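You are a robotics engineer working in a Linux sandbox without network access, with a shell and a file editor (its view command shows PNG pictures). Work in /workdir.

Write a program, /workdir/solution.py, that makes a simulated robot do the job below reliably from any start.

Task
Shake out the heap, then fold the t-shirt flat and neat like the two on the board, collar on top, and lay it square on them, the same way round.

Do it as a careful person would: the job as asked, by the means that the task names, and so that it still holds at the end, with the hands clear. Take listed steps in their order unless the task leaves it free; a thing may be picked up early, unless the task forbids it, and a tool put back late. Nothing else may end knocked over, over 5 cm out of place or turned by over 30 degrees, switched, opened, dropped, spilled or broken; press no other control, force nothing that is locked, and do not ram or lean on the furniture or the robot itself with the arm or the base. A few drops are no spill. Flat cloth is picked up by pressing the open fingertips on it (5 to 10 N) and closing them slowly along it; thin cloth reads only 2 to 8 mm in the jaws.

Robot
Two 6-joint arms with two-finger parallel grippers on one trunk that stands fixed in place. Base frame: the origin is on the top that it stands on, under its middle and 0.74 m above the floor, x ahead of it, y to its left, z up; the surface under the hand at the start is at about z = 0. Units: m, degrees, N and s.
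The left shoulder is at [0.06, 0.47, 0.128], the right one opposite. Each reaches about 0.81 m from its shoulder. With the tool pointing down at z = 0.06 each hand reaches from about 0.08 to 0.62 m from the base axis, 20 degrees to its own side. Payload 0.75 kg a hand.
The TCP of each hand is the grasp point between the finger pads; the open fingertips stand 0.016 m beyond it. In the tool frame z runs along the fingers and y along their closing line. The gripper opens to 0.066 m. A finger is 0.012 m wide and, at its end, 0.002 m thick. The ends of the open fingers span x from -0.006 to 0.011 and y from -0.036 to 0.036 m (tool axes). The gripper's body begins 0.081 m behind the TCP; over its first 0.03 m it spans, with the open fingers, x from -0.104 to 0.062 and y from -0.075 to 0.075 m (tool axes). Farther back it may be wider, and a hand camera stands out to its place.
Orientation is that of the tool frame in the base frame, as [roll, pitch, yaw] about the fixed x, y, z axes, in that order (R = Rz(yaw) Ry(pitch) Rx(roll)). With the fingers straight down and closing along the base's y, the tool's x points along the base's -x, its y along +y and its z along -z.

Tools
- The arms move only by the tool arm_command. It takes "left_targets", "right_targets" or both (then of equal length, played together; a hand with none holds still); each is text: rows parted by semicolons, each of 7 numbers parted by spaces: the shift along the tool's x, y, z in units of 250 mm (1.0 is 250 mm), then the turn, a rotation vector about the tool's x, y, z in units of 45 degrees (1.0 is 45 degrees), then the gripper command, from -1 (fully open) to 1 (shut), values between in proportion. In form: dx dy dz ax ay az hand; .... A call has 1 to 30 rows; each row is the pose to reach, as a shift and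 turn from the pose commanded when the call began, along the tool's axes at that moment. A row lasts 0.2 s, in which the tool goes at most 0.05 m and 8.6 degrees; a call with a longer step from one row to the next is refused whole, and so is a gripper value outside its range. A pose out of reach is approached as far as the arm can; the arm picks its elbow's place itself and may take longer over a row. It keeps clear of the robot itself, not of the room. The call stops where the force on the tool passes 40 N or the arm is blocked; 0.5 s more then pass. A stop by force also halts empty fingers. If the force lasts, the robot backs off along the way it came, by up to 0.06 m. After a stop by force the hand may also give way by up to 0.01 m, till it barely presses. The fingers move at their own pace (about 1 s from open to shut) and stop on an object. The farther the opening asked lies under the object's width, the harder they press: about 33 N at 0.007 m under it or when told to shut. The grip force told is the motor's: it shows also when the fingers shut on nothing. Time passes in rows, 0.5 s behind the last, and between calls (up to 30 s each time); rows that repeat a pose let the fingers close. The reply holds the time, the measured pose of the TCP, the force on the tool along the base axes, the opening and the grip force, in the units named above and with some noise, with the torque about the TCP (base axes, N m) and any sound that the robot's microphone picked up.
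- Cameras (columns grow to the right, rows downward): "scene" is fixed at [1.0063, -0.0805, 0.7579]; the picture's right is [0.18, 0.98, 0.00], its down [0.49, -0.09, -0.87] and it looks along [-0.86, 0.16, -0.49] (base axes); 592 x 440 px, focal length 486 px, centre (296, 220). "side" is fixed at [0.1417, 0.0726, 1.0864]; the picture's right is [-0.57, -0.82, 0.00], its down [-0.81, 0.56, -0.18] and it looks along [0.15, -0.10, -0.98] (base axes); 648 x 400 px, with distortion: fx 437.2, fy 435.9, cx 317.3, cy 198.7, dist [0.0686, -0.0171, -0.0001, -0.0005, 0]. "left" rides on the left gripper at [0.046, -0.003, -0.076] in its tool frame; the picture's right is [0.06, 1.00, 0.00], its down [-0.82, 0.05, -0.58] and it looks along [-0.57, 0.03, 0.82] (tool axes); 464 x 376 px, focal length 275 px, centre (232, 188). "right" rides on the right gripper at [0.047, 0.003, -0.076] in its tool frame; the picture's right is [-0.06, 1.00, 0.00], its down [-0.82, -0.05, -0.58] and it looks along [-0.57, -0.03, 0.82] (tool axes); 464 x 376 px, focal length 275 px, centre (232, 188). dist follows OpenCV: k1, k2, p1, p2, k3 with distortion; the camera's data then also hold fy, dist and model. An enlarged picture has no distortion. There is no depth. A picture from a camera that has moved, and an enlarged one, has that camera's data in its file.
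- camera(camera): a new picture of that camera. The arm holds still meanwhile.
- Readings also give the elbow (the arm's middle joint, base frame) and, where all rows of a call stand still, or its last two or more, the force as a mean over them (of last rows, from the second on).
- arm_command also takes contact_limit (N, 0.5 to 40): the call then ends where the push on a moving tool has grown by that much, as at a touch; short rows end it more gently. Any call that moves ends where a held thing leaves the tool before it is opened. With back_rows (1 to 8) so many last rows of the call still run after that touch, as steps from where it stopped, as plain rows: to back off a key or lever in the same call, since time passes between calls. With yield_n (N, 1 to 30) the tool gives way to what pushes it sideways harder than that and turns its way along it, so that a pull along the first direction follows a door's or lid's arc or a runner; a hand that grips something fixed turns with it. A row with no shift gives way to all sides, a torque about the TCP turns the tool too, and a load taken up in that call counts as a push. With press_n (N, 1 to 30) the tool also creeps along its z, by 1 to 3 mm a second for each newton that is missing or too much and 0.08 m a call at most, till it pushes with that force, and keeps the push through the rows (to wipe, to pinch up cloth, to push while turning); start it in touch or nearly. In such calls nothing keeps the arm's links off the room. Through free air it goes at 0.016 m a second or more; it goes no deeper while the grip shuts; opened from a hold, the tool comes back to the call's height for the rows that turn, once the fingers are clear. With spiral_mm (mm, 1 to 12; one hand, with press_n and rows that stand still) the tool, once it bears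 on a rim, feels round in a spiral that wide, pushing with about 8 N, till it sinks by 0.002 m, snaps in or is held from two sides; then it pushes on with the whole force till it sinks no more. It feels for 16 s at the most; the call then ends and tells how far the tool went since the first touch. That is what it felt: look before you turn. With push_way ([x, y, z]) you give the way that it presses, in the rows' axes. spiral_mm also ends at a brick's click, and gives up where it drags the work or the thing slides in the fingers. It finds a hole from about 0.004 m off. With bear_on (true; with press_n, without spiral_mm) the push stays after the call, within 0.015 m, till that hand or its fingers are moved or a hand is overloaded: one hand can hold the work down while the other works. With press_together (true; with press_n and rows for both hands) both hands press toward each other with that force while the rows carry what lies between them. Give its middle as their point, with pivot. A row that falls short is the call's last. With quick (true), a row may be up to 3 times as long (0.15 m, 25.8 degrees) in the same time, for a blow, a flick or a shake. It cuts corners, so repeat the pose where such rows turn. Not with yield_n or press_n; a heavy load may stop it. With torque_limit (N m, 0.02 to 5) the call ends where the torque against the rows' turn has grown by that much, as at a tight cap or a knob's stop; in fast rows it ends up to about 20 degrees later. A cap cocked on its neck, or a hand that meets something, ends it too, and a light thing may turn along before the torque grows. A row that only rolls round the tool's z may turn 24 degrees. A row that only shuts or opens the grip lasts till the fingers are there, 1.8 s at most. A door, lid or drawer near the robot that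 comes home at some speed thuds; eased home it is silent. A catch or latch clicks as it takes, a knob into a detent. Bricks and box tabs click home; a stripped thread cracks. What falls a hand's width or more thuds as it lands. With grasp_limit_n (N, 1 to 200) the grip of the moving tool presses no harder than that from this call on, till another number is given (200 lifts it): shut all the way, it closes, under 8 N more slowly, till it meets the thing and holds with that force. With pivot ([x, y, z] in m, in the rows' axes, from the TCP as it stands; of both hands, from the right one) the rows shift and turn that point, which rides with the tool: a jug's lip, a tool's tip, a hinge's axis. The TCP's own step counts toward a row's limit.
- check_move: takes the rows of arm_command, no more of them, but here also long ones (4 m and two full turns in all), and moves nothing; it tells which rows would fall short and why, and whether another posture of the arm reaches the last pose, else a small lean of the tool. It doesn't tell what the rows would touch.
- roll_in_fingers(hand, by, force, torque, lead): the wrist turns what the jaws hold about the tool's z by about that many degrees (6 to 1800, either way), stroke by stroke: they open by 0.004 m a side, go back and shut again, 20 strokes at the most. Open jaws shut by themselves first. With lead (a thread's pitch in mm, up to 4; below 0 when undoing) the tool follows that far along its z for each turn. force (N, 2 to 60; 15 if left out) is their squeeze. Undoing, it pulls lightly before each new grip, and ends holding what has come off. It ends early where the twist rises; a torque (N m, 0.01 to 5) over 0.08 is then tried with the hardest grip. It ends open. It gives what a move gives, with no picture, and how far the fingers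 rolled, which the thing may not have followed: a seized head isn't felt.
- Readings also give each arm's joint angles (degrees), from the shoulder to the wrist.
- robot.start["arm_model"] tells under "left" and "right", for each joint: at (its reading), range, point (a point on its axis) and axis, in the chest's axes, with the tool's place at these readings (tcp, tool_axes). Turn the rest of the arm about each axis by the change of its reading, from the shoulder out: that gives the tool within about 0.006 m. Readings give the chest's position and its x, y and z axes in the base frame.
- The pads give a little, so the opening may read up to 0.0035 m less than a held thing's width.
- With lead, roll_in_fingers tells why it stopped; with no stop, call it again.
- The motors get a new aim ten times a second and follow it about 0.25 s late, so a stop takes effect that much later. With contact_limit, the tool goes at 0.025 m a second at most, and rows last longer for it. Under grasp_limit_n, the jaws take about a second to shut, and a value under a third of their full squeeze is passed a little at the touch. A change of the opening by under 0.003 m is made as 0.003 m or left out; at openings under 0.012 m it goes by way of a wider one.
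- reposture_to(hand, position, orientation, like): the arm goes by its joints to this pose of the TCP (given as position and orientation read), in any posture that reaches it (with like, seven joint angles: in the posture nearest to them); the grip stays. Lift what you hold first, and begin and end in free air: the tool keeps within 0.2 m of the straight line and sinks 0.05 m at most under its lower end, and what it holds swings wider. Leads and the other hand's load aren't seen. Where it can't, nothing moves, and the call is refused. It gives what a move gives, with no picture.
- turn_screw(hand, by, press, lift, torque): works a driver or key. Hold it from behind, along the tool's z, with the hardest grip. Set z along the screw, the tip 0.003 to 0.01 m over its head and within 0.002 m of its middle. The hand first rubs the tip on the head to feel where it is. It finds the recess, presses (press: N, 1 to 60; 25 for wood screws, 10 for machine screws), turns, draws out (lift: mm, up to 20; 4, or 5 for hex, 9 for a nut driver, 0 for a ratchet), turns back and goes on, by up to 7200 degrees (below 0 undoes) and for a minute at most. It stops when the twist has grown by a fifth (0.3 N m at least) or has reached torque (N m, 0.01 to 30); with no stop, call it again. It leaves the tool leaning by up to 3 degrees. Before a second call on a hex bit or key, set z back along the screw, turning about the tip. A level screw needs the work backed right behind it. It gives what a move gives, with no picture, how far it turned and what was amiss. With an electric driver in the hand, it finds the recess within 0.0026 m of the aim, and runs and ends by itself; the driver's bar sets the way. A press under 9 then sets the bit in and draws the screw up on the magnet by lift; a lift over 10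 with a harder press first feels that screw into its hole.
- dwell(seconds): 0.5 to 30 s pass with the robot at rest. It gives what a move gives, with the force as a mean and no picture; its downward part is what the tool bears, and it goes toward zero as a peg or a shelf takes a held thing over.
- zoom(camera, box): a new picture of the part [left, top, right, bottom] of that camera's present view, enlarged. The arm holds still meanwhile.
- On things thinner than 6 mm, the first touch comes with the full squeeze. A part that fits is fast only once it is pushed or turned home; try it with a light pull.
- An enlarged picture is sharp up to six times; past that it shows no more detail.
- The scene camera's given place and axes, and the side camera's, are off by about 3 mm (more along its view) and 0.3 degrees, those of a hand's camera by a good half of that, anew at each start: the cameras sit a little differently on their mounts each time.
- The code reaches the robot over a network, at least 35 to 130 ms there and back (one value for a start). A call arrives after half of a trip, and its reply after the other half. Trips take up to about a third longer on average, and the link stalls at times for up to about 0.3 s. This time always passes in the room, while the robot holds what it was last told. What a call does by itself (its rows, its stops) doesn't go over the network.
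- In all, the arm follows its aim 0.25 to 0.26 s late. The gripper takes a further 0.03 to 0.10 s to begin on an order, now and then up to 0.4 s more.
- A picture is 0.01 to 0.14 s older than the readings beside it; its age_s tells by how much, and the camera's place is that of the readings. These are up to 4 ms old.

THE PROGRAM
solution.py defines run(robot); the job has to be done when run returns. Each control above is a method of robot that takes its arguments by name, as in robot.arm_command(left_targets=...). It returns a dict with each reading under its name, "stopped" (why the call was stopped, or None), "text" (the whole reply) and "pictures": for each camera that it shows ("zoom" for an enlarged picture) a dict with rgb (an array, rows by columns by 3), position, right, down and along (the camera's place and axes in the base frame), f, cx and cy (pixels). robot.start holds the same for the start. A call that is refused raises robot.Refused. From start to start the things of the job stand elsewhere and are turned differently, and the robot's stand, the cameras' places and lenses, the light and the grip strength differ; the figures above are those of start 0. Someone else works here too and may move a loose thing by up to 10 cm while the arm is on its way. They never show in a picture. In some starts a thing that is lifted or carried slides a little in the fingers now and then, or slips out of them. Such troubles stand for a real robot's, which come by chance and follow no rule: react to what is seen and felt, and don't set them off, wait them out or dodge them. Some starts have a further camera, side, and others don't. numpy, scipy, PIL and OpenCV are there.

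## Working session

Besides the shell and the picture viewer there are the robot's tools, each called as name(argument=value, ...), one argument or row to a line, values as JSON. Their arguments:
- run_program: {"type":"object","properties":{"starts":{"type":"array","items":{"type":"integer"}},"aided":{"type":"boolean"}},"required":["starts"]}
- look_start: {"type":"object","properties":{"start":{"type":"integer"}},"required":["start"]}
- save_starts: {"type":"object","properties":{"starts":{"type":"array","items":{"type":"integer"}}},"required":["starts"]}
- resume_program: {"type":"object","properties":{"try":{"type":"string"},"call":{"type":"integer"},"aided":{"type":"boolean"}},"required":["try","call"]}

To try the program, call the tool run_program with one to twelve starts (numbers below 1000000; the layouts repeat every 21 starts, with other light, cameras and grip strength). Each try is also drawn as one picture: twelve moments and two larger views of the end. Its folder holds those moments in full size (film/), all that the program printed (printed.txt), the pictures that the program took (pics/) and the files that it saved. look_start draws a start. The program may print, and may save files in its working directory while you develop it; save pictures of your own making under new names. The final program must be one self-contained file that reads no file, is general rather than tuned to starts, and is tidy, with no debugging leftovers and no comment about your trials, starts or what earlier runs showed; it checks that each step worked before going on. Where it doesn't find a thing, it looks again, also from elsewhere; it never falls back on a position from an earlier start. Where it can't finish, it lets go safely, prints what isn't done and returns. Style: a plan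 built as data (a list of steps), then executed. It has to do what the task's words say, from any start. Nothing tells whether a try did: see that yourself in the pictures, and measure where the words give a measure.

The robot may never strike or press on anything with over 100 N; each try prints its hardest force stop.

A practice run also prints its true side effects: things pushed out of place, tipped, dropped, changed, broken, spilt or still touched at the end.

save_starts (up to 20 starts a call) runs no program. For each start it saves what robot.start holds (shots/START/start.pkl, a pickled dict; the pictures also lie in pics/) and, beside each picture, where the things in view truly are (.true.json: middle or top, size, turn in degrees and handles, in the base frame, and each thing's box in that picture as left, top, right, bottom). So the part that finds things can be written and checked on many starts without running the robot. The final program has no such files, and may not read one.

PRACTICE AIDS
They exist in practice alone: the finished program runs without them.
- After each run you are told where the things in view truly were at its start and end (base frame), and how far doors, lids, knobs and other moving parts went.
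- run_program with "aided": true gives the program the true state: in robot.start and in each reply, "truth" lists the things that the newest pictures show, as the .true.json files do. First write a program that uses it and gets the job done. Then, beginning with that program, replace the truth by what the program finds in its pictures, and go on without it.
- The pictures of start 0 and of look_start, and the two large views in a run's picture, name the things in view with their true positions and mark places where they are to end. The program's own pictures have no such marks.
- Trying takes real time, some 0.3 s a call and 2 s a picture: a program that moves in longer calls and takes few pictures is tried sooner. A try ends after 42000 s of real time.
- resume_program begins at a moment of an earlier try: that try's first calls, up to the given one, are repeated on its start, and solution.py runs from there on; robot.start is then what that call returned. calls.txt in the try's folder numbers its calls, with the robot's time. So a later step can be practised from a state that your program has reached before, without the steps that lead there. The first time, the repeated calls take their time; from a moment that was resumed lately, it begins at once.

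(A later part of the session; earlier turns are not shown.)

View /workdir/tmp/o.png

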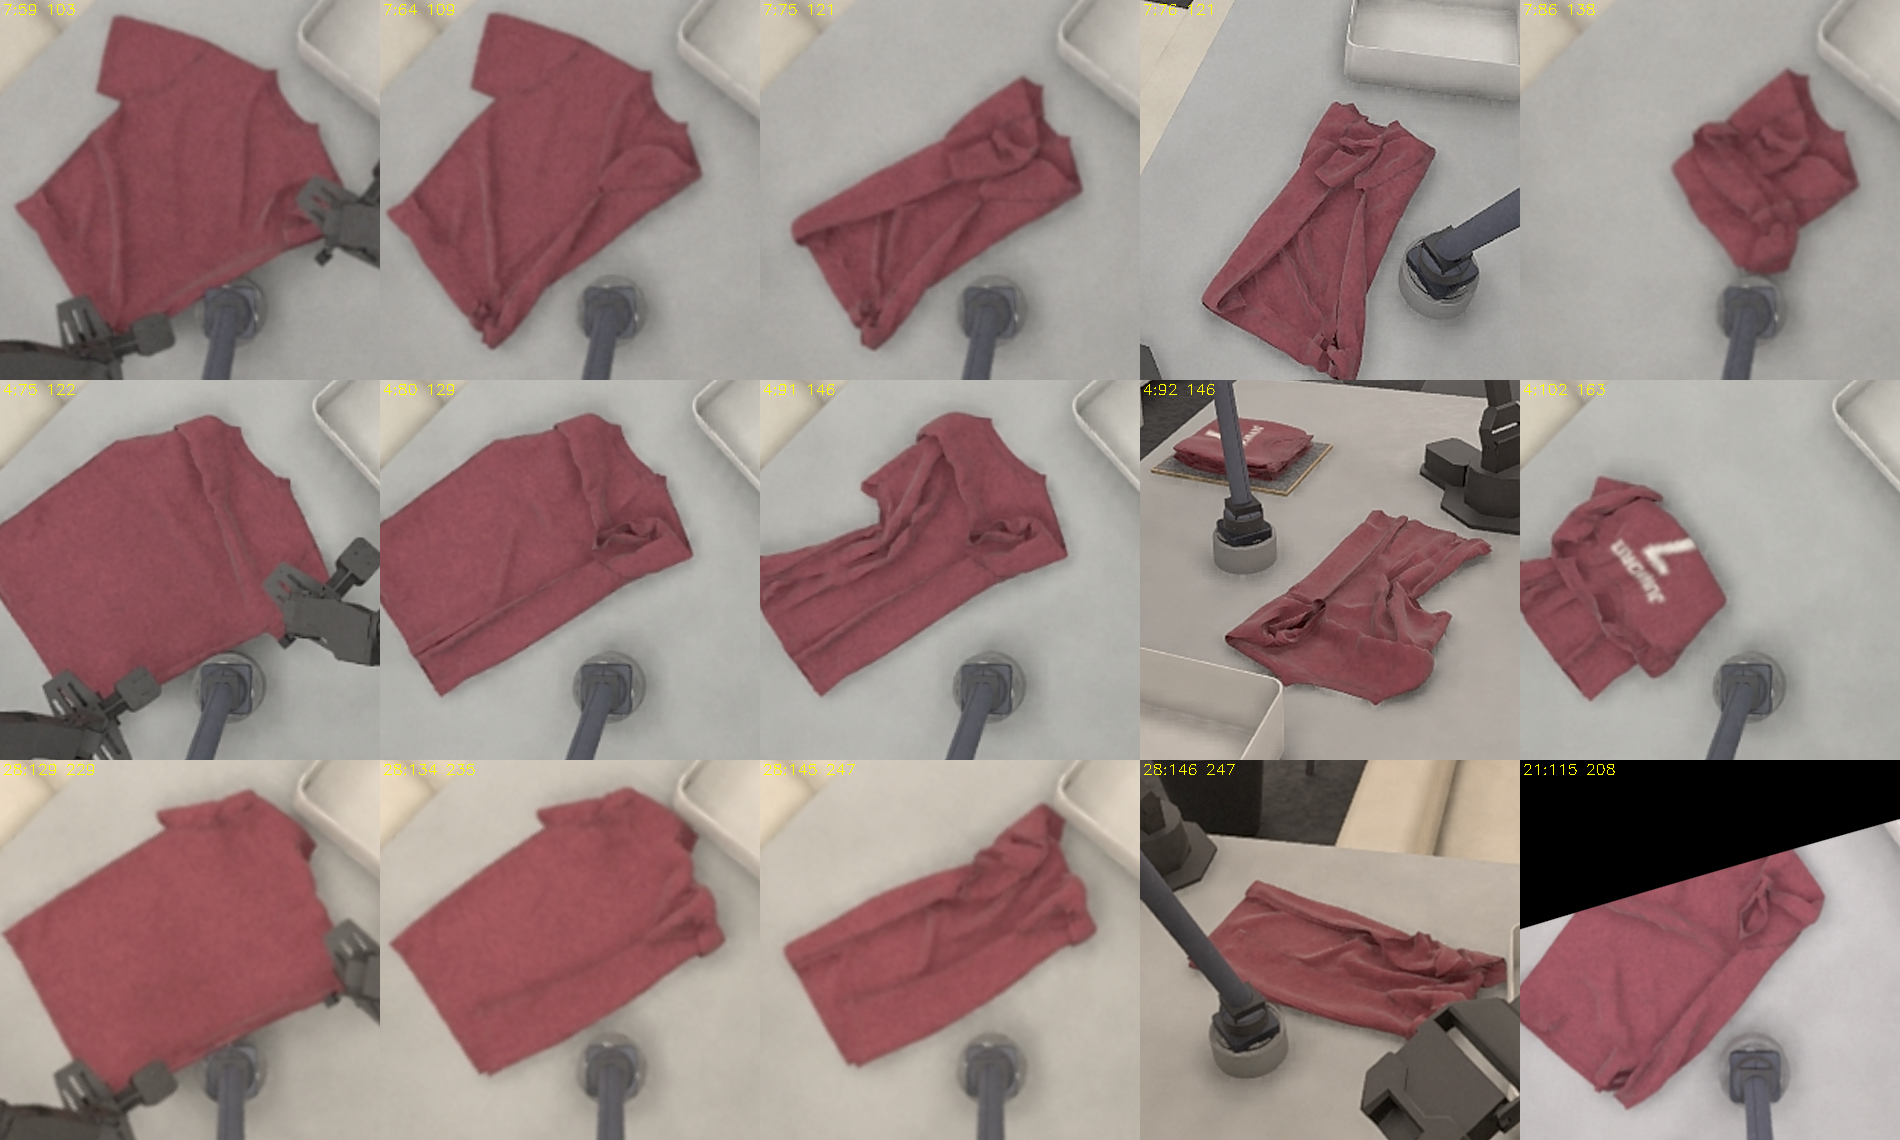

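View /workdir/runs/008_start7/film.png

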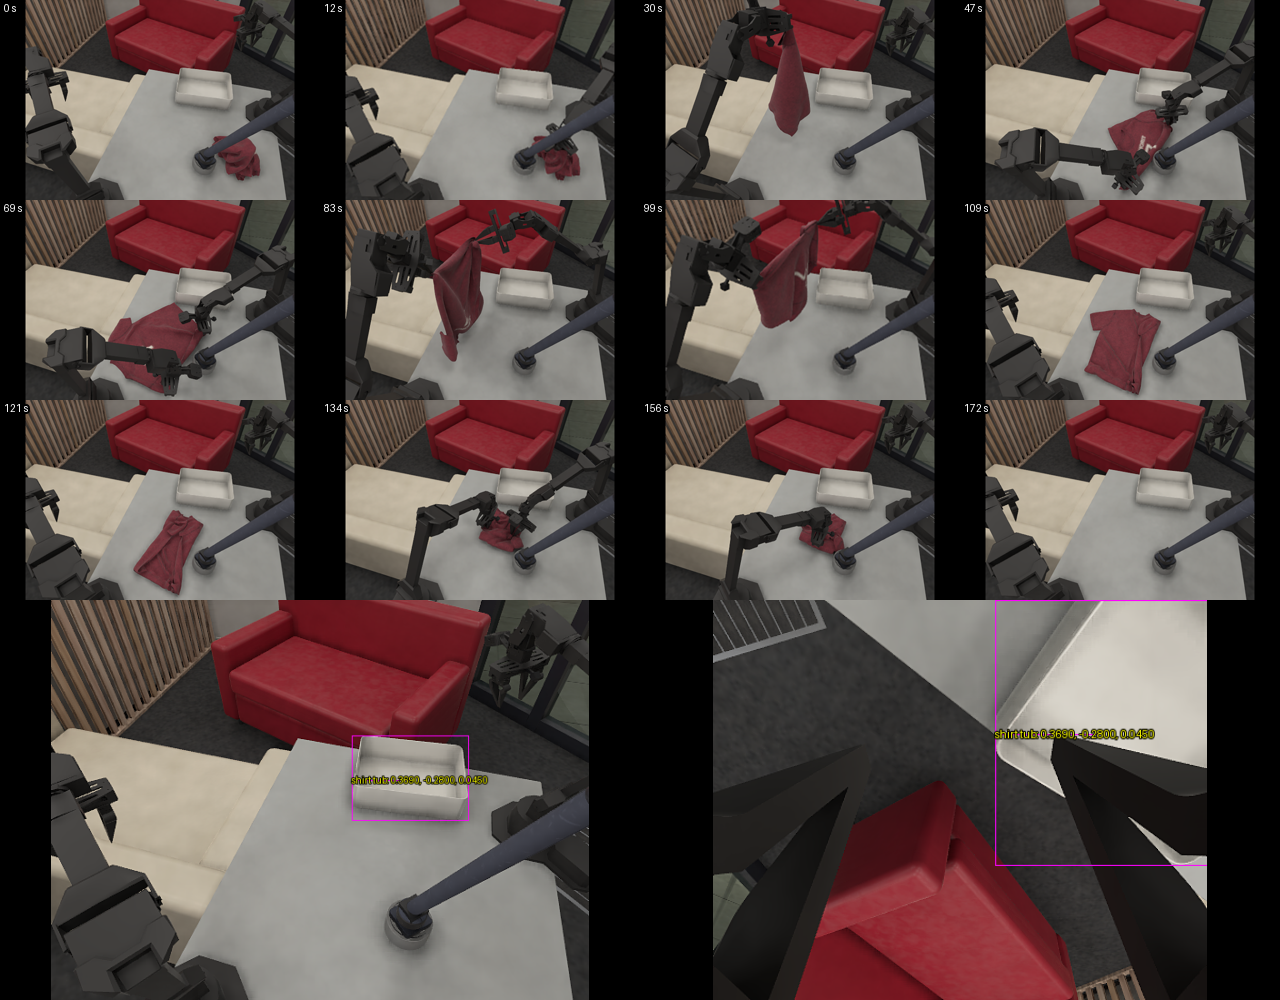

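```bash
cd /workdir/runs; sed -n '/^\[52 t/,/^\[88 t/p' 008_start7/log.txt | grep -v "camera\|TEXT" | cut -c1-200; sed -n '/^\[107 t/,$p' 008_start7/log.txt | grep -v "camera\|TEXT" | cut -c1-200
```

```text
[52 t=92.7 w=2793 cpu=0.19] arm_command _run_code/fold_first_side/pinch left_targets=9 right_targets=9 quick=True
     l p=[0.1024, -0.0454, 0.0411] o=[177.5, -8.9, -162.3] F=[-0.3, -1.0, 2.1] op=0.036 gf=0.1 q=[82, 38, 0, 69, 10, 74, 96]
     r p=[0.3594, 0.0412, 0.0439] o=[-179.5, 7.3, -133.2] F=[-3.7, -10.1, -0.7] op=0.036 gf=0.0 q=[60, 51, 0, 45, -2, 77, 14]
     TRUTH {"own_corners": [[0.067, -0.048, 0.005], [-0.015, 0.17, 0.008], [0.235, 0.357, 0.001], [0.387, 0.093, 0.01]], "neck": [0.217, 0.161, 0.002], "top_z": 0.037, "lies_open": 0.58}
     l aim=[0.097, -0.056, 0.039] [2.0, 9.0, -103.0] got=[0.1, -0.045, 0.025] [-0.0, 9.0, -103.0]
     r aim=[0.36, 0.052, 0.039] [9.0, 2.0, 13.0] got=[0.361, 0.043, 0.028] [7.0, 2.0, 13.0]
     TRUTH {"own_corners": [[0.065, -0.049, 0.005], [-0.015, 0.17, 0.008], [0.235, 0.357, 0.001], [0.387, 0.093, 0.01]], "neck": [0.217, 0.161, 0.002], "top_z": 0.037, "lies_open": 0.58}
[55 t=95.4 w=2889 cpu=0.07] arm_command _run_code/fold_first_side/pinch left_targets=6 right_targets=6 press_n=7
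     l p=[0.0999, -0.0567, 0.0221] o=[178.4, -9.3, -163.0] F=[0.0, 5.2, 7.8] op=0.0081 gf=19.9 q=[82, 41, 0, 67, 10, 72, 96]
     r p=[0.3544, 0.0601, 0.0207] o=[179.9, 9.1, -132.3] F=[-4.2, -5.7, 8.5] op=0.0009 gf=28.8 q=[62, 54, 0, 43, -2, 74, 14]
     TRUTH {"own_corners": [[0.062, -0.058, 0.002], [-0.012, 0.148, 0.007], [0.225, 0.347, 0.002], [0.389, 0.099, 0.024]], "neck": [0.215, 0.155, 0.002], "top_z": 0.037, "lies_open": 0.55}
     l aim=[0.094, -0.066, 0.006] [2.0, 9.0, -103.0] got=[0.097, -0.057, 0.006] [1.0, 9.0, -103.0]
     r aim=[0.36, 0.061, 0.006] [9.0, 2.0, 13.0] got=[0.356, 0.062, 0.005] [9.0, 2.0, 13.0]
[56 t=99.1 w=3022 cpu=0.07] arm_command fold_first_side/lay/hoist left_targets=13 right_targets=13 quick=True
     l p=[0.17, 0.2689, 0.4928] o=[173.3, 38.6, 109.3] F=[1.5, -2.9, -4.9] op=0.0053 gf=29.3 q=[63, -29, 0, 69, -2, 100, -6]
     r p=[0.3494, -0.0637, 0.5066] o=[112.0, -0.8, 144.6] F=[-4.0, -1.3, -5.7] op=0.0009 gf=29.2 q=[54, -1, 0, 60, 1, 53, 90]
     TRUTH {"own_corners": [[0.18, 0.286, 0.451], [0.231, 0.23, 0.243], [0.293, 0.106, 0.063], [0.371, -0.022, 0.475]], "neck": [0.366, -0.03, 0.253], "top_z": 0.508, "lies_open": 0.13}
     l aim=[0.179, 0.263, 0.49] [40.0, 0.0, 8.0] got=[0.175, 0.26, 0.48] [39.0, -1.0, 7.0]
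     r aim=[0.363, -0.06, 0.518] [70.0, 0.0, 91.0] got=[0.358, -0.052, 0.501] [68.0, -0.0, 91.0]
     TRUTH {"own_corners": [[0.18, 0.286, 0.452], [0.231, 0.233, 0.243], [0.293, 0.107, 0.064], [0.37, -0.022, 0.475]], "neck": [0.364, -0.031, 0.254], "top_z": 0.509, "lies_open": 0.13}
[58 t=103.1 w=3142 cpu=0.07] arm_command fold_first_side/lay/carry left_targets=17 right_targets=17 quick=True
     l p=[-0.0493, 0.1716, 0.0448] o=[179.3, 0.3, 112.3] F=[5.4, -1.0, 1.2] op=0.0049 gf=29.3 q=[111, 4, 0, 123, -1, 54, 43]
     r p=[0.1128, -0.1566, 0.0791] o=[179.8, -0.7, 142.8] F=[-1.5, 5.0, 1.2] op=0.0009 gf=28.9 q=[80, -1, 0, 121, 1, 60, 117]
     TRUTH {"own_corners": [[-0.042, 0.199, 0.018], [0.165, 0.269, 0.007], [0.424, 0.161, 0.005], [0.136, -0.125, 0.044]], "neck": [0.297, -0.082, 0.002], "top_z": 0.076, "lies_open": 0.72}
     l aim=[-0.058, 0.173, 0.035] [0.0, 0.0, -44.0] got=[-0.049, 0.172, 0.029] [-0.0, -1.0, -42.0]
     r aim=[0.113, -0.159, 0.063] [0.0, 0.0, 118.0] got=[0.113, -0.156, 0.063] [1.0, -1.0, 118.0]
     TRUTH {"own_corners": [[-0.042, 0.199, 0.018], [0.165, 0.269, 0.007], [0.424, 0.161, 0.005], [0.136, -0.125, 0.044]], "neck": [0.297, -0.082, 0.002], "top_z": 0.075, "lies_open": 0.72}
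  SHIRT n=60 o=[0.153, 0.068] a=-45.0 up=False sure=1.00 shown=0.72 lack=0.05 cov=0.95 stray=0.00 open=True smax=0.195
[61 t=105.3 w=3225 cpu=0.15] arm_command _run_code/fold_first_side/carry left_targets=7 right_targets=7
     l p=[-0.0453, 0.1834, 0.0265] o=[-168.7, 3.8, 111.8] F=[-1.4, -5.7, 5.7] op=0.0048 gf=28.7 q=[106, -1, 0, 135, 11, 37, 29]
     r p=[0.2172, -0.0451, 0.0206] o=[-159.5, 4.9, 144.5] F=[-6.1, -5.8, 3.2] op=0.001 gf=29.0 q=[69, 42, 0, 69, 1, 90, 106]
     TRUTH {"own_corners": [[-0.048, 0.209, 0.001], [0.144, 0.276, 0.007], [0.412, 0.164, 0.006], [0.185, -0.063, 0.017]], "neck": [0.289, -0.076, 0.002], "top_z": 0.043, "lies_open": 0.63}
     l aim=[-0.047, 0.184, 0.012] [10.0, 6.0, -42.0] got=[-0.048, 0.181, 0.011] [10.0, 6.0, -42.0]
     r aim=[0.224, -0.048, 0.012] [-20.0, 0.0, 106.0] got=[0.215, -0.05, 0.006] [-21.0, -1.0, 106.0]
     TRUTH {"own_corners": [[-0.048, 0.209, 0.001], [0.144, 0.276, 0.007], [0.412, 0.164, 0.006], [0.185, -0.063, 0.017]], "neck": [0.289, -0.076, 0.002], "top_z": 0.043, "lies_open": 0.63}
[63 t=108.6 w=3367 cpu=0.01] arm_command fold_first_side/look/park left_targets=10 right_targets=10 quick=True
     l p=[0.3079, 0.5213, 0.2877] o=[-179.8, -0.8, -168.6] F=[-3.7, -1.1, -4.1] op=0.0658 gf=0.0 q=[-12, -18, 0, 98, 0, 102, 0]
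     r p=[0.2725, -0.4786, 0.2884] o=[-179.6, -1.7, 176.7] F=[0.4, 1.0, -3.4] op=0.066 gf=0.1 q=[-2, -25, 0, 103, 0, 104, 1]
     TRUTH {"own_corners": [[-0.035, 0.188, 0.002], [0.158, 0.281, 0.007], [0.428, 0.167, 0.006], [0.191, -0.057, 0.018]], "neck": [0.298, -0.066, 0.006], "top_z": 0.042, "lies_open": 0.64}
     l aim=[0.31, 0.52, 0.28] [0.0, 0.0, 0.0] got=[0.308, 0.521, 0.272] [-1.0, 0.0, 0.0]
     r aim=[0.27, -0.48, 0.28] [0.0, 0.0, 0.0] got=[0.272, -0.479, 0.272] [-2.0, 0.0, 1.0]
     TRUTH {"own_corners": [[-0.035, 0.188, 0.002], [0.158, 0.281, 0.007], [0.428, 0.167, 0.006], [0.191, -0.057, 0.018]], "neck": [0.298, -0.066, 0.006], "top_z": 0.042, "lies_open": 0.64}
  SHIRT n=65 o=[0.156, 0.077] a=-45.0 up=False sure=1.00 shown=0.75 lack=0.07 cov=0.93 stray=0.00 open=True smax=0.121
== fold the other side in t=109 n=65
     TRUTH {"own_corners": [[-0.035, 0.188, 0.002], [0.158, 0.281, 0.007], [0.428, 0.167, 0.006], [0.191, -0.057, 0.018]], "neck": [0.298, -0.066, 0.006], "top_z": 0.042, "lies_open": 0.64}
  SHIRT n=67 o=[0.156, 0.077] a=-45.0 up=False sure=1.00 shown=0.75 lack=0.07 cov=0.93 stray=0.00 open=True smax=0.121
[68 t=111.7 w=3384 cpu=0.24] arm_command _run_code/fold_second_side/pinch left_targets=9 right_targets=9 quick=True
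     l p=[0.1424, 0.3024, 0.0553] o=[179.8, -18.1, 134.7] F=[-0.4, -0.6, 1.5] op=0.0357 gf=0.1 q=[59, -9, 0, 138, 4, 69, 12]
     r p=[0.4089, 0.1422, 0.0291] o=[179.4, 42.8, -106.0] F=[-5.8, -9.3, 0.9] op=0.036 gf=0.0 q=[57, 56, 0, 47, 20, 37, -29]
     TRUTH {"own_corners": [[-0.035, 0.188, 0.002], [0.158, 0.281, 0.007], [0.429, 0.167, 0.005], [0.191, -0.057, 0.018]], "neck": [0.298, -0.066, 0.006], "top_z": 0.042, "lies_open": 0.64}
     l aim=[0.14, 0.303, 0.039] [-17.0, 6.0, -19.0] got=[0.139, 0.306, 0.04] [-17.0, 6.0, -18.0]
     r aim=[0.407, 0.165, 0.039] [44.0, -10.0, -10.0] got=[0.412, 0.153, 0.017] [42.0, -10.0, -10.0]
     TRUTH {"own_corners": [[-0.035, 0.188, 0.002], [0.158, 0.281, 0.007], [0.429, 0.167, 0.005], [0.191, -0.057, 0.018]], "neck": [0.298, -0.066, 0.006], "top_z": 0.042, "lies_open": 0.64}
[71 t=114.6 w=3472 cpu=0.07] arm_command _run_code/fold_second_side/pinch left_targets=6 right_targets=6 press_n=7
     l p=[0.1414, 0.3002, 0.0181] o=[180.0, -18.3, 134.3] F=[-1.0, -0.1, 13.4] op=0.0022 gf=29.0 q=[60, -2, 0, 140, 5, 60, 11]
     r p=[0.4038, 0.1676, 0.0248] o=[-180.0, 46.3, -104.7] F=[3.8, 8.5, 10.9] op=0.003 gf=28.7 q=[58, 61, 0, 40, 21, 36, -30]
     TRUTH {"own_corners": [[-0.035, 0.186, 0.002], [0.16, 0.288, 0.016], [0.416, 0.184, 0.008], [0.202, -0.05, 0.018]], "neck": [0.311, -0.056, 0.002], "top_z": 0.043, "lies_open": 0.64}
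     l aim=[0.141, 0.299, 0.006] [-17.0, 6.0, -19.0] got=[0.138, 0.304, 0.003] [-17.0, 6.0, -18.0]
     r aim=[0.403, 0.177, 0.006] [44.0, -10.0, -10.0] got=[0.407, 0.179, 0.014] [46.0, -10.0, -9.0]
[72 t=117.4 w=3595 cpu=0.08] arm_command _run_code/fold_second_side/carry left_targets=11 right_targets=11
     l p=[0.0882, 0.2529, 0.0231] o=[163.8, -1.7, 133.0] F=[1.5, 3.6, 0.9] op=0.0022 gf=28.9 q=[92, -2, 0, 138, -12, 58, 52]
     r p=[0.2343, -0.0223, 0.0255] o=[-172.5, 18.9, -108.6] F=[4.0, 6.4, 9.8] op=0.003 gf=29.2 q=[72, 22, 0, 102, -13, 37, 11]
     TRUTH {"own_corners": [[-0.035, 0.186, 0.002], [0.106, 0.234, 0.025], [0.252, -0.02, 0.01], [0.193, -0.058, 0.019]], "neck": [0.297, -0.068, 0.006], "top_z": 0.043, "lies_open": 0.42}
     l aim=[0.089, 0.251, 0.012] [-10.0, -12.0, -36.0] got=[0.091, 0.256, 0.008] [-11.0, -12.0, -36.0]
     r aim=[0.227, -0.016, 0.012] [20.0, 6.0, -1.0] got=[0.238, -0.018, 0.01] [19.0, 7.0, -3.0]
     TRUTH {"own_corners": [[-0.035, 0.186, 0.002], [0.106, 0.234, 0.025], [0.252, -0.02, 0.01], [0.193, -0.058, 0.019]], "neck": [0.297, -0.068, 0.006], "top_z": 0.043, "lies_open": 0.42}
[74 t=121.1 w=3735 cpu=0.01] arm_command fold_second_side/look/park left_targets=8 right_targets=8 quick=True
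     l p=[0.3055, 0.518, 0.2878] o=[180.0, -1.2, -168.3] F=[-0.5, 0.7, -3.4] op=0.066 gf=0.1 q=[-11, -19, 0, 98, 0, 102, 1]
     r p=[0.2734, -0.4764, 0.2963] o=[-178.0, -1.0, 177.5] F=[-2.9, 0.6, -2.5] op=0.066 gf=0.0 q=[0, -25, 0, 102, -2, 105, 2]
     TRUTH {"own_corners": [[-0.035, 0.186, 0.002], [0.099, 0.239, 0.016], [0.251, -0.017, 0.025], [0.174, -0.058, 0.019]], "neck": [0.279, -0.074, 0.003], "top_z": 0.042, "lies_open": 0.42}
     l aim=[0.31, 0.52, 0.28] [0.0, 0.0, 0.0] got=[0.305, 0.518, 0.272] [-1.0, 0.0, -1.0]
     r aim=[0.27, -0.48, 0.28] [0.0, 0.0, 0.0] got=[0.273, -0.477, 0.28] [-1.0, 2.0, 1.0]
     TRUTH {"own_corners": [[-0.035, 0.186, 0.002], [0.099, 0.239, 0.016], [0.251, -0.017, 0.025], [0.174, -0.058, 0.019]], "neck": [0.279, -0.074, 0.003], "top_z": 0.042, "lies_open": 0.42}
  BOX n=76 o=[0.148, 0.073] a=-56.5 size=[0.182, 0.397] jut=[0.028, 0.016]
  SOFT the sides are not folded in neatly
== fold the shirt across t=121 n=76
     TRUTH {"own_corners": [[-0.035, 0.186, 0.002], [0.099, 0.239, 0.016], [0.251, -0.017, 0.025], [0.174, -0.058, 0.019]], "neck": [0.279, -0.074, 0.003], "top_z": 0.042, "lies_open": 0.42}
  BOX n=78 o=[0.148, 0.073] a=-56.7 size=[0.182, 0.397] jut=[0.029, 0.016]
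[79 t=124.3 w=3755 cpu=0.23] arm_command _run_code/fold_across/pinch left_targets=10 right_targets=10 quick=True
     l p=[0.103, 0.257, 0.0555] o=[-179.9, 0.5, -146.5] F=[-0.1, -1.0, 2.3] op=0.036 gf=0.0 q=[79, -16, 0, 142, -1, 54, 113]
     r p=[0.0016, 0.1716, 0.0304] o=[178.4, 33.1, -72.5] F=[-1.0, 1.2, 2.9] op=0.036 gf=0.1 q=[92, 46, 0, 63, 15, 40, -25]
     TRUTH {"own_corners": [[-0.035, 0.186, 0.002], [0.099, 0.239, 0.016], [0.251, -0.017, 0.025], [0.174, -0.058, 0.019]], "neck": [0.279, -0.074, 0.003], "top_z": 0.042, "lies_open": 0.42}
     l aim=[0.102, 0.257, 0.039] [0.0, 0.0, -112.0] got=[0.103, 0.257, 0.04] [-0.0, -1.0, -112.0]
     r aim=[-0.003, 0.188, 0.039] [35.0, -8.0, -10.0] got=[-0.001, 0.18, 0.017] [32.0, -8.0, -10.0]
     TRUTH {"own_corners": [[-0.035, 0.186, 0.002], [0.099, 0.239, 0.016], [0.251, -0.017, 0.025], [0.174, -0.058, 0.019]], "neck": [0.279, -0.074, 0.003], "top_z": 0.042, "lies_open": 0.42}
[82 t=131.1 w=4003 cpu=0.08] arm_command _run_code/fold_across/pinch left_targets=6 right_targets=6 press_n=7
     l p=[0.1031, 0.2548, 0.0229] o=[-179.2, 0.1, -146.4] F=[1.7, -1.3, 8.3] op=0.0039 gf=28.0 q=[79, -10, 0, 145, 0, 44, 113]
     r p=[-0.0028, 0.1826, 0.0256] o=[179.0, 36.4, -72.3] F=[-2.2, 6.8, 10.9] op=0.0068 gf=6.5 q=[92, 47, 0, 63, 17, 36, -27]
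     TRUTH {"own_corners": [[-0.028, 0.203, 0.001], [0.101, 0.242, 0.008], [0.248, -0.005, 0.024], [0.173, -0.057, 0.018]], "neck": [0.28, -0.069, 0.003], "top_z": 0.043, "lies_open": 0.41}
     l aim=[0.101, 0.258, 0.006] [0.0, 0.0, -112.0] got=[0.103, 0.255, 0.007] [1.0, -0.0, -112.0]
     r aim=[-0.005, 0.196, 0.006] [35.0, -8.0, -10.0] got=[-0.006, 0.192, 0.013] [36.0, -8.0, -10.0]
[83 t=134.2 w=4173 cpu=0.08] arm_command _run_code/fold_across/carry left_targets=12 right_targets=12
     l p=[0.2386, 0.0463, 0.0344] o=[178.1, -2.5, -146.6] F=[-4.1, 5.7, 6.2] op=0.0036 gf=29.1 q=[66, 28, 0, 88, 3, 66, 98]
     r p=[0.1412, -0.0384, 0.0327] o=[-175.4, 29.2, -69.9] F=[0.3, 5.0, 3.9] op=0.0064 gf=5.3 q=[73, 13, 0, 119, 32, 25, -62]
     TRUTH {"own_corners": [[0.073, 0.008, 0.039], [0.232, 0.034, 0.022], [0.258, -0.028, 0.025], [0.183, -0.078, 0.018]], "neck": [0.291, -0.089, 0.002], "top_z": 0.046, "lies_open": 0.25}
     l aim=[0.244, 0.041, 0.025] [0.0, 3.0, -100.0] got=[0.238, 0.046, 0.018] [-1.0, 3.0, -101.0]
     r aim=[0.139, -0.028, 0.025] [30.0, -10.0, -26.0] got=[0.14, -0.031, 0.019] [28.0, -10.0, -27.0]
     TRUTH {"own_corners": [[0.073, 0.008, 0.039], [0.232, 0.034, 0.022], [0.258, -0.028, 0.025], [0.183, -0.079, 0.018]], "neck": [0.291, -0.089, 0.002], "top_z": 0.046, "lies_open": 0.25}
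[85 t=138.0 w=4399 cpu=0.01] arm_command fold_across/look/park left_targets=10 right_targets=10 quick=True
     l p=[0.3112, 0.5177, 0.2897] o=[179.7, -1.1, -168.1] F=[-3.3, -1.2, -2.5] op=0.0657 gf=0.0 q=[-10, -18, 0, 97, 0, 102, 1]
     r p=[0.2746, -0.4761, 0.3028] o=[-178.2, 0.0, 177.8] F=[-3.2, -1.1, -3.5] op=0.066 gf=0.1 q=[0, -25, 0, 100, -2, 105, 2]
     TRUTH {"own_corners": [[0.058, 0.011, 0.033], [0.232, 0.028, 0.03], [0.257, -0.029, 0.025], [0.179, -0.081, 0.018]], "neck": [0.288, -0.092, 0.002], "top_z": 0.058, "lies_open": 0.27}
     l aim=[0.31, 0.52, 0.28] [0.0, 0.0, 0.0] got=[0.311, 0.518, 0.274] [-1.0, -0.0, -1.0]
     r aim=[0.27, -0.48, 0.28] [0.0, 0.0, 0.0] got=[0.275, -0.477, 0.287] [-0.0, 2.0, 0.0]
     TRUTH {"own_corners": [[0.058, 0.011, 0.033], [0.232, 0.028, 0.03], [0.257, -0.029, 0.025], [0.179, -0.081, 0.018]], "neck": [0.288, -0.092, 0.002], "top_z": 0.058, "lies_open": 0.27}
  BOX n=87 o=[0.195, -0.02] a=-46.1 size=[0.203, 0.233] jut=[0.018, 0.022]
  SOFT the shirt is not folded square
== find the pile t=138 n=87
[88 t=140.7 w=4408 cpu=0.07] arm_command _run_code/find_pile/glimpse left_targets=10 quick=True
[107 t=155.9 w=4457 cpu=0.06] arm_command _run_code/stack/pinch left_targets=8 quick=True
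     l p=[0.1248, 0.0518, 0.051] o=[179.0, 0.3, -135.9] F=[0.4, -0.5, 1.6] op=0.0357 gf=0.0 q=[81, 20, 0, 97, 0, 64, 125]
     TRUTH {"own_corners": [[0.058, 0.011, 0.033], [0.232, 0.028, 0.03], [0.257, -0.029, 0.025], [0.179, -0.081, 0.018]], "neck": [0.288, -0.092, 0.002], "top_z": 0.058, "lies_open": 0.27}
     l aim=[0.127, 0.049, 0.039] [0.0, 0.0, -125.0] got=[0.125, 0.052, 0.035] [-1.0, 0.0, -125.0]
     TRUTH {"own_corners": [[0.058, 0.011, 0.033], [0.232, 0.028, 0.03], [0.257, -0.029, 0.025], [0.179, -0.081, 0.018]], "neck": [0.288, -0.092, 0.002], "top_z": 0.058, "lies_open": 0.27}
[110 t=158.6 w=4530 cpu=0.07] arm_command _run_code/stack/pinch left_targets=6 press_n=7
     l p=[0.1275, 0.0457, 0.0208] o=[179.9, 0.1, -135.6] F=[0.7, 3.5, 8.4] op=0.0055 gf=19.4 q=[81, 24, 0, 98, 0, 58, 125]
     TRUTH {"own_corners": [[0.057, 0.018, 0.032], [0.228, 0.027, 0.029], [0.255, -0.028, 0.025], [0.178, -0.081, 0.018]], "neck": [0.288, -0.092, 0.002], "top_z": 0.059, "lies_open": 0.26}
     l aim=[0.13, 0.045, 0.006] [0.0, 0.0, -125.0] got=[0.128, 0.046, 0.005] [-0.0, -0.0, -125.0]
[111 t=165.2 w=4704 cpu=0.04] arm_command _run_code/stack/carry left_targets=30
     l p=[-0.225, 0.2849, 0.2245] o=[-172.9, -0.9, 128.1] F=[3.9, 3.1, -3.3] op=0.0042 gf=28.7 q=[147, -8, 0, 100, 0, 81, 95]
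     TRUTH {"own_corners": [[-0.255, 0.38, 0.061], [-0.172, 0.227, 0.046], [-0.13, 0.28, 0.001], [-0.199, 0.331, 0.053]], "neck": [-0.194, 0.268, 0.044], "top_z": 0.235, "lies_open": 0.12}
     l aim=[-0.229, 0.28, 0.216] [8.0, 0.0, -95.0] got=[-0.227, 0.284, 0.209] [7.0, 0.0, -95.0]
[112 t=167.9 w=4814 cpu=0.00] arm_command _run_code/stack/carry left_targets=11
     l p=[-0.3957, 0.1549, 0.0759] o=[178.6, -0.2, 127.8] F=[9.4, 8.1, 0.9] op=0.0042 gf=28.9 q=[145, 47, 0, 46, 0, 89, 93]
     TRUTH {"own_corners": [[-0.33, 0.32, 0.078], [-0.186, 0.213, 0.052], [-0.126, 0.236, 0.027], [-0.284, 0.275, 0.076]], "neck": [-0.221, 0.249, 0.055], "top_z": 0.109, "lies_open": 0.25}
     l aim=[-0.397, 0.149, 0.07] [0.0, 0.0, -93.0] got=[-0.395, 0.155, 0.06] [-1.0, 0.0, -93.0]
     TRUTH {"own_corners": [[-0.33, 0.32, 0.077], [-0.187, 0.213, 0.052], [-0.127, 0.236, 0.024], [-0.284, 0.275, 0.076]], "neck": [-0.222, 0.249, 0.055], "top_z": 0.11, "lies_open": 0.25}
[114 t=171.5 w=4923 cpu=0.06] arm_command _run_code/stack/park left_targets=11 right_targets=11 quick=True
     l p=[0.3087, 0.5195, 0.2901] o=[179.6, -1.0, -168.4] F=[-2.3, -1.1, -3.4] op=0.066 gf=0.0 q=[-11, -18, 0, 97, 0, 102, 0]
     r p=[0.2758, -0.4751, 0.3046] o=[-178.0, -0.2, 177.8] F=[3.6, 1.1, 3.0] op=0.066 gf=0.0 q=[0, -25, 0, 100, -2, 106, 2]
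     TRUTH {"own_corners": [[-0.33, 0.322, 0.075], [-0.187, 0.213, 0.052], [-0.129, 0.236, 0.021], [-0.284, 0.276, 0.075]], "neck": [-0.222, 0.249, 0.054], "top_z": 0.108, "lies_open": 0.25}
     l aim=[0.31, 0.52, 0.28] [0.0, 0.0, 0.0] got=[0.308, 0.52, 0.274] [-1.0, -0.0, -0.0]
     r aim=[0.27, -0.48, 0.28] [0.0, 0.0, 0.0] got=[0.276, -0.476, 0.289] [-0.0, 2.0, 1.0]
     TRUTH {"own_corners": [[-0.33, 0.322, 0.075], [-0.187, 0.213, 0.052], [-0.129, 0.236, 0.021], [-0.284, 0.276, 0.075]], "neck": [-0.222, 0.249, 0.054], "top_z": 0.108, "lies_open": 0.25}
```

```bash
cd /workdir/sim; sed -n 60,180p jit.py; sed -n '/def tick/,/def arm_command/p' fake.py
```

```text
            s.I(e.left, i, f)
            if isinstance(e.op, (ast.LShift, ast.RShift)): s.rr(b'', b'\xc1', 4 if isinstance(e.op, ast.LShift) else 7, r, 1); s.b.append(e.right.value); return
            op = {ast.Add: b'\x03', ast.Sub: b'\x2b', ast.Mult: b'\x0f\xaf', ast.BitAnd: b'\x23', ast.BitOr: b'\x0b', ast.BitXor: b'\x33'}[type(e.op)]
            if isinstance(e.right, ast.Name): s.st(b'', op, r, s.slot[e.right.id], 1)
            else: s.I(e.right, i + 1, f); s.rr(b'', op, r, IR[i + 1], 1)
        elif e.func.id in ('min', 'max'):
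            s.I(e.args[0], i, f); s.I(e.args[1], i + 1, f); s.rr(b'', b'\x3b', r, IR[i + 1], 1); s.rr(b'', b'\x0f\x4f' if e.func.id == 'min' else b'\x0f\x4c', r, IR[i + 1], 1)
        elif e.func.id == 'anylt':
            s.F(e.args[0], i, f); s.F(e.args[1], i, f + 1); s.rr(b'', b'\x0f\xc2', f, f + 1); s.b.append(1); s.rr(b'', b'\x0f\x50', r, f); s.rr(b'', b'\x83', 4, r, 1); s.b.append(7)
        else:
            s.F(e.args[0], i, f)
            if e.func.id == 'floor': s.rr(b'\x66', b'\x0f\x3a\x08', f, f); s.b.append(9)
            s.rr(b'\xf3', b'\x0f\x2c', r, f, 1)
    def mem(s, e):
        if isinstance(e, ast.Constant): return s.const(struct.pack('<f', e.value) * 4)
        if isinstance(e, ast.Name) and s.ty[e.id] == 'f': return s.slot[e.id]
    def fop(s, pre, op, e, i, f):
        m = s.mem(e)
        if m is not None: s.st(pre, op, f, m)
        else: s.F(e, i, f + 1); s.rr(pre, op, f, f + 1)
    def F(s, e, i, f):
        m = s.mem(e)
        if m is not None: s.st(b'', b'\x0f\x28', f, m)
        elif s.t(e) == 'i': s.I(e, i, f); s.rr(b'', b'\x0f\x57', f, f); s.rr(b'\xf3', b'\x0f\x2a', f, IR[i], 1); s.shuf(f, f, 0)
        elif isinstance(e, ast.Subscript):
            if s.addr(e, i, f) == '*v': s.ix(b'', b'\x0f\x10', f, IR[i], 3)
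            else: s.ix(b'\xf3', b'\x0f\x10', f, IR[i], 2); s.shuf(f, f, 0)
        elif isinstance(e, ast.UnaryOp): s.F(e.operand, i, f); s.st(b'', b'\x0f\x57', f, s.const(b'\0\0\0\x80' * 4))
        elif isinstance(e, ast.BinOp):
            s.F(e.left, i, f); s.fop(b'', {ast.Add: b'\x0f\x58', ast.Sub: b'\x0f\x5c', ast.Mult: b'\x0f\x59', ast.Div: b'\x0f\x5e'}[type(e.op)], e.right, i, f)
        else:
            n = e.func.id; a = e.args; s.F(a[0], i, f)
            if n == 'sqrt': s.rr(b'\xf3', b'\x0f\x51', f, f); s.shuf(f, f, 0)
            elif n == 'abs': s.st(b'', b'\x0f\x54', f, s.const(b'\xff\xff\xff\x7f' * 4))
            elif n in ('min', 'max'): s.fop(b'', b'\x0f\x5d' if n == 'min' else b'\x0f\x5f', a[1], i, f)
            elif n in ('vx', 'vy', 'vz', 'vw'): s.shuf(f, f, 0x55 * 'xyzw'.index(n[1]))
            elif n == 'dot':
                s.fop(b'', b'\x0f\x59', a[1], i, f); s.shuf(f + 1, f, 0x55); s.shuf(f + 2, f, 0xaa); s.shuf(f, f, 0); s.rr(b'', b'\x0f\x58', f, f + 1); s.rr(b'', b'\x0f\x58', f, f + 2)
            elif n == 'cross':
                s.F(a[1], i, f + 1); s.shuf(f + 2, f, 0xc9); s.shuf(f + 3, f + 1, 0xc9); s.rr(b'', b'\x0f\x59', f, f + 3); s.rr(b'', b'\x0f\x59', f + 1, f + 2); s.rr(b'', b'\x0f\x5c', f, f + 1); s.shuf(f, f, 0xc9)
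            elif n == 'vec':
                for k in range(1, 4):
                    s.F(a[k] if k < len(a) else ast.Constant(0.0), i, f + 1); s.rr(b'\x66', b'\x0f\x3a\x21', f, f + 1); s.b.append(k << 4)
            else: assert n == 'float', n
    def cond(s, e, l, on):
        if isinstance(e, ast.BoolOp):
            if isinstance(e.op, ast.Or) == on:
                for v in e.values: s.cond(v, l, on)
            else:
                k = s.L()
                for v in e.values[:-1]: s.cond(v, k, not on)
                s.cond(e.values[-1], l, on); s.put(k)
        elif isinstance(e, ast.UnaryOp) and isinstance(e.op, ast.Not): s.cond(e.operand, l, not on)
        elif isinstance(e, ast.Compare):
            a, b = e.left, e.comparators[0]; k = [ast.Lt, ast.GtE, ast.LtE, ast.Gt, ast.Eq, ast.NotEq].index(type(e.ops[0])) ^ (not on)
            if 'f' in (s.t(a), s.t(b)): s.F(a, 0, 0); s.fop(b'', b'\x0f\x2e', b, 0, 0); s.jmp(l, [2, 3, 6, 7, 4, 5][k])
            else: s.I(a, 0, 0); s.I(b, 1, 0); s.rr(b'', b'\x3b', 0, 1, 1); s.jmp(l, [12, 13, 14, 15, 4, 5][k])
        else: s.I(e, 0, 0); s.rr(b'', b'\x85', 0, 0, 1); s.jmp(l, 5 if on else 4)
    def assign(s, t, v):
        if isinstance(t, ast.Name):
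            ty = s.ty.get(t.id) or s.t(v)
            if ty == 'i': s.I(v, 0, 0); s.st(b'', b'\x89', 0, s.var(t.id, ty), 1)
            else: s.F(v, 0, 0); s.st(b'', b'\x0f\x29', 0, s.var(t.id, ty))
        elif s.ty[t.value.id] == '*i': s.I(v, 0, 0); s.addr(t, 1, 0); s.ix(b'', b'\x89', 0, 1, 2)
        else:
            s.F(v, 0, 0)
            if s.addr(t, 0, 1) == '*v': s.ix(b'', b'\x0f\x11', 0, 0, 3)
            else: s.ix(b'\xf3', b'\x0f\x11', 0, 0, 2)
    def block(s, B):
        for e in B:
            if isinstance(e, ast.Assign): s.assign(e.targets[0], e.value)
            elif isinstance(e, ast.AugAssign): s.assign(e.target, ast.BinOp(e.target, e.op, e.value))
            elif isinstance(e, ast.If):
                a, b = s.L(), s.L(); s.cond(e.test, a, False); s.block(e.body)
                if e.orelse: s.jmp(b)
                s.put(a); s.block(e.orelse); s.put(b)
            elif isinstance(e, (ast.For, ast.While)):
                a, c, b = s.L(), s.L(), s.L(); s.loops.append((c, b))
                if isinstance(e, ast.For):
                    r = e.iter.args; hi = ast.Name(f'_h{a}'); s.assign(hi, r[-1]); s.assign(e.target, r[0] if len(r) > 1 else ast.Constant(0)); test = ast.Compare(e.target, [ast.Lt()], [hi])
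                else: test = e.test
                s.put(a); s.cond(test, b, False); s.block(e.body); s.put(c)
                if isinstance(e, ast.For): s.st(b'', b'\xff', 0, s.slot[e.target.id], 1)
                s.jmp(a); s.put(b); s.loops.pop()
            elif isinstance(e, ast.Continue): s.jmp(s.loops[-1][0])
            elif isinstance(e, ast.Break): s.jmp(s.loops[-1][1])
            elif isinstance(e, ast.Return): s.I(e.value, 0, 0); s.jmp(s.end)
            else: assert isinstance(e, ast.Pass), e
def jit(src):
    c = C(ast.parse(src).body[0]); m = mmap.mmap(-1, len(c.b) + 16, prot=7); m.write(c.b)
    f = ctypes.CFUNCTYPE(ctypes.c_int64, ctypes.c_char_p)(ctypes.addressof(ctypes.c_char.from_buffer(m)))
    fmt = '<' + ''.join('f4x' if t == 'f' else 'q' for a, t in c.args)
    def call(*a, _m=m):
        v = []
        for x, (n, t) in zip(a, c.args, strict=True):
            if t[0] == '*':
                assert x.dtype == (np.int32 if t == '*i' else np.float32) and x.flags.c_contiguous, n
                x = x.__array_interface__['data'][0]
            v.append(x)
        return f(struct.pack(fmt, *v))
    return call
if __name__ == '__main__':
    f = jit('''
def f(X:'v',A:'f',I:'i',n:int,h:float):
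    k=0
    for i in range(n-1):
        c=cross(X[i],X[i+1])*h
        A[i]=sqrt(dot(c,c))+vy(-c)+I[i]/2.0
        if A[i]>1.5 and not I[i]==3 or i<1: k+=max(I[i],2)*2+floor(-0.5)
        X[i]=vec(1,vz(c),i)
    return k
''')
    X = np.random.rand(6, 4).astype('f4'); Y = X.copy(); A = np.zeros(6, 'f4'); I = np.arange(6, dtype='i4')
    print(f(X, A, I, 6, 2.0), A); c = np.cross(Y[:-1, :3], Y[1:, :3]) * 2; B = np.linalg.norm(c, axis=1) - c[:, 1] + I[:5] / 2
    print(sum(max(i, 2) * 2 - 1 for i in range(5) if B[i] > 1.5 and i != 3 or i < 1), B, X[2], c[2, 2])
    def tick(s):
        c = s.c; ai = []; at = []; near = False; over = max(0, s.span()); bx = []
        for h, a in s.A.items():
            a['q'].append((a['cp'].copy(), a['cR'])); p, R = a['q'][0]; a['q'] = a['q'][-7:]; p = p + a['sag']; a['F'] = np.zeros(3)
            if over > 0:
                o = s.A['left' if h == 'right' else 'right']; d = o['p'] - a['p']; d /= np.linalg.norm(d); a['F'] += d * over * 1500; p = p + d * over * 1.5
                if over * 1500 > 35: s.warn('overstretch')
            old = a['p']; a['p'] = old + (p - old) * .17; a['R'] = a['R'] @ Rot.from_rotvec(Rot.from_matrix(a['R'].T @ R).as_rotvec() * .17).as_matrix() if np.abs(a['R'] - R).max() > 1e-4 else R
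            pen = max(s.floor(t) + .003 - t[2] for t in s.tips(a))
            if pen > 0: a['p'][2] += pen; a['F'][2] += pen / .17 * 900
            a['touch'] = pen > -.001; d = np.clip(a['want'] - a['op'], -.0014, .0014); a['op'] += d; P = a['p'] + a['off']; Q = (c.X[:, :3] - P) @ a['R']; att = a['att']; gap = max(a['op'], .006) / 2
            if d > 0 and a['held']: a['held'] = False; att.clear()
            if a['held'] and s.slip and P[2] > .1 and s.rng.rand() < s.slip * .02: a['held'] = False; att.clear(); s.warn('SLIP ' + h)
            if not a['held']:
                if (d >= 0 and a['p'][2] - old[2] > 1e-4 and not a['touch']) or d > 0: att.clear()
                for sg, t in zip((-1, 1), s.tips(a)):
                    D = c.X[:, :3] - t; m = np.zeros(c.n, bool)
                    if d <= 0 and (a['p'][2] - old[2] < -1e-4 or d < 0): m = (np.hypot(D[:, 0], D[:, 1]) < .0115) & (D[:, 2] > -.006) & (D[:, 2] < .006)
                    if d < 0: m |= (abs(Q[:, 0]) < .012) & (Q[:, 2] > -.025) & (Q[:, 2] < .019) & (abs(Q[:, 1] - sg * gap) < .003)
                    for i in np.where(m)[0]:
                        if i not in att: att[i] = (sg, Q[i] - [0, sg * gap, 0])
                if d < 0 and a['op'] < .001:
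                    for i in np.where((abs(Q[:, 0]) < .012) & (Q[:, 2] > -.025) & (Q[:, 2] < .019) & (abs(Q[:, 1]) < .007))[0]: att.setdefault(i, (0, Q[i]))
                    a['held'] = bool(att); a['layers'] = len(att)
            if att:
                ii = list(att); L = np.array([v[1] + [0, v[0] * gap, 0] for v in att.values()]); sg = np.array([v[0] for v in att.values()])
                L[:, 1] = np.where(sg != 0, sg * np.maximum(L[:, 1] * sg, .004 + np.maximum(0, L[:, 1] * sg - gap + .012) * .45), L[:, 1])
                W = P + L @ a['R'].T; f = s.floor(P) + .0015; W[:, 2] = np.where(W[:, 2] < f + .004, f + .004 * np.exp(np.minimum(0, W[:, 2] - f - .004) / .006), W[:, 2]); ai += ii; at.append(W)
            if (abs(Q - [-.02, 0, -.14]) < [.1, .09, .08]).all(1).any(): near = True
            bx.append((P + a['R'] @ [-.02, 0, -.115], a['R'], (.06, .055, .015), .018))
        c.ghost = s.ghost == 2 or s.ghost and any(a['held'] and (a['p'][2] > .44 or a['cp'][2] - a['p'][2] > .03) for a in s.A.values())
        if near: c.boxes(s.fixed + bx); c.still = 0
        elif len(c.O) > len(s.fixed): c.boxes(s.fixed)
        if ai or c.still <= 12: s.awake += .02
        if ai: ai, u = np.unique(ai, return_index=True); c.step(ai, np.vstack(at)[u])
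        else: c.step()
        s.t += .02
    def idle(s, T):
        for i in range(int(round(T / .02))): s.tick()
    def enter(s):
        s.calls += 1; s.idle(min(30, time.process_time() - s.cpu) * 0 + s.delay)
    def clear(s, poses):
        B = {}
        for h, (p, R) in poses.items():
            k = ik(h, p, R)
            if isinstance(k, str): return h, k
            B[h] = balls(h, p, R, k, s.A[h]['op'])
            if selfhit(h, *B[h]): return h, "the arm would meet the robot's body"
        (P, r), (Q, u) = B['left'], B['right']
        if (np.linalg.norm(P[:, None] - Q[None], axis=2) - r[:, None] - u[None] < .005).any(): return 'left', 'the arm would meet the other arm'
    def room(s):
        for h, a in s.A.items():
            k = ik(h, a['p'], a['R'])
            if isinstance(k, str): continue
            a['k'] = k; P, r = balls(h, a['p'] + a['off'], a['R'], k, a['op']); q = (P - s.tub[0]) @ s.tub[1]
            d = np.abs(np.maximum(abs(q[:, 0]) - .155, abs(q[:, 1]) - .1175))
            if ((d < r) & (P[:, 2] - r < .09)).any(): s.warn('HIT tub ' + h)
            if any(x[2] - y < s.floor(x) - .002 for x, y in zip(P[2:], r[2:])): s.warn('HIT body on surface ' + h)
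    def parse(s, kw):
        out = {}
        for h, a in s.A.items():
            if kw.get(h + '_targets'):
                v = np.array([[float(x) for x in r.split()] for r in kw[h + '_targets'].split(';')])
                if len(v) > 30 or abs(v[:, 6]).max() > 1: raise s.Refused('rows')
                out[h] = [(a['cp'] + a['cR'] @ r[:3] * .25, a['cR'] @ Rot.from_rotvec(r[3:6] * np.pi / 4).as_matrix(), r[6]) for r in v]
        if len({len(v) for v in out.values()}) != 1: raise s.Refused('lengths')
        return out
    def check_move(s, **kw):
        s.enter(); rows = s.parse(kw); n = len(next(iter(rows.values())))
        for i in range(n):
            bad = s.clear({h: rows[h][i][:2] if h in rows else (a['cp'], a['cR']) for h, a in s.A.items()})
            if bad: return {'stopped': None, 'text': f'{bad[0]} hand would fall short: row {i + 1} (row {i + 1}: {bad[1]};)'}
        return {'stopped': None, 'text': 'every row is in reach'}
    def arm_command(s, quick=False, press_n=None, push_way=None, contact_limit=None, grasp_limit_n=None, **kw):
```

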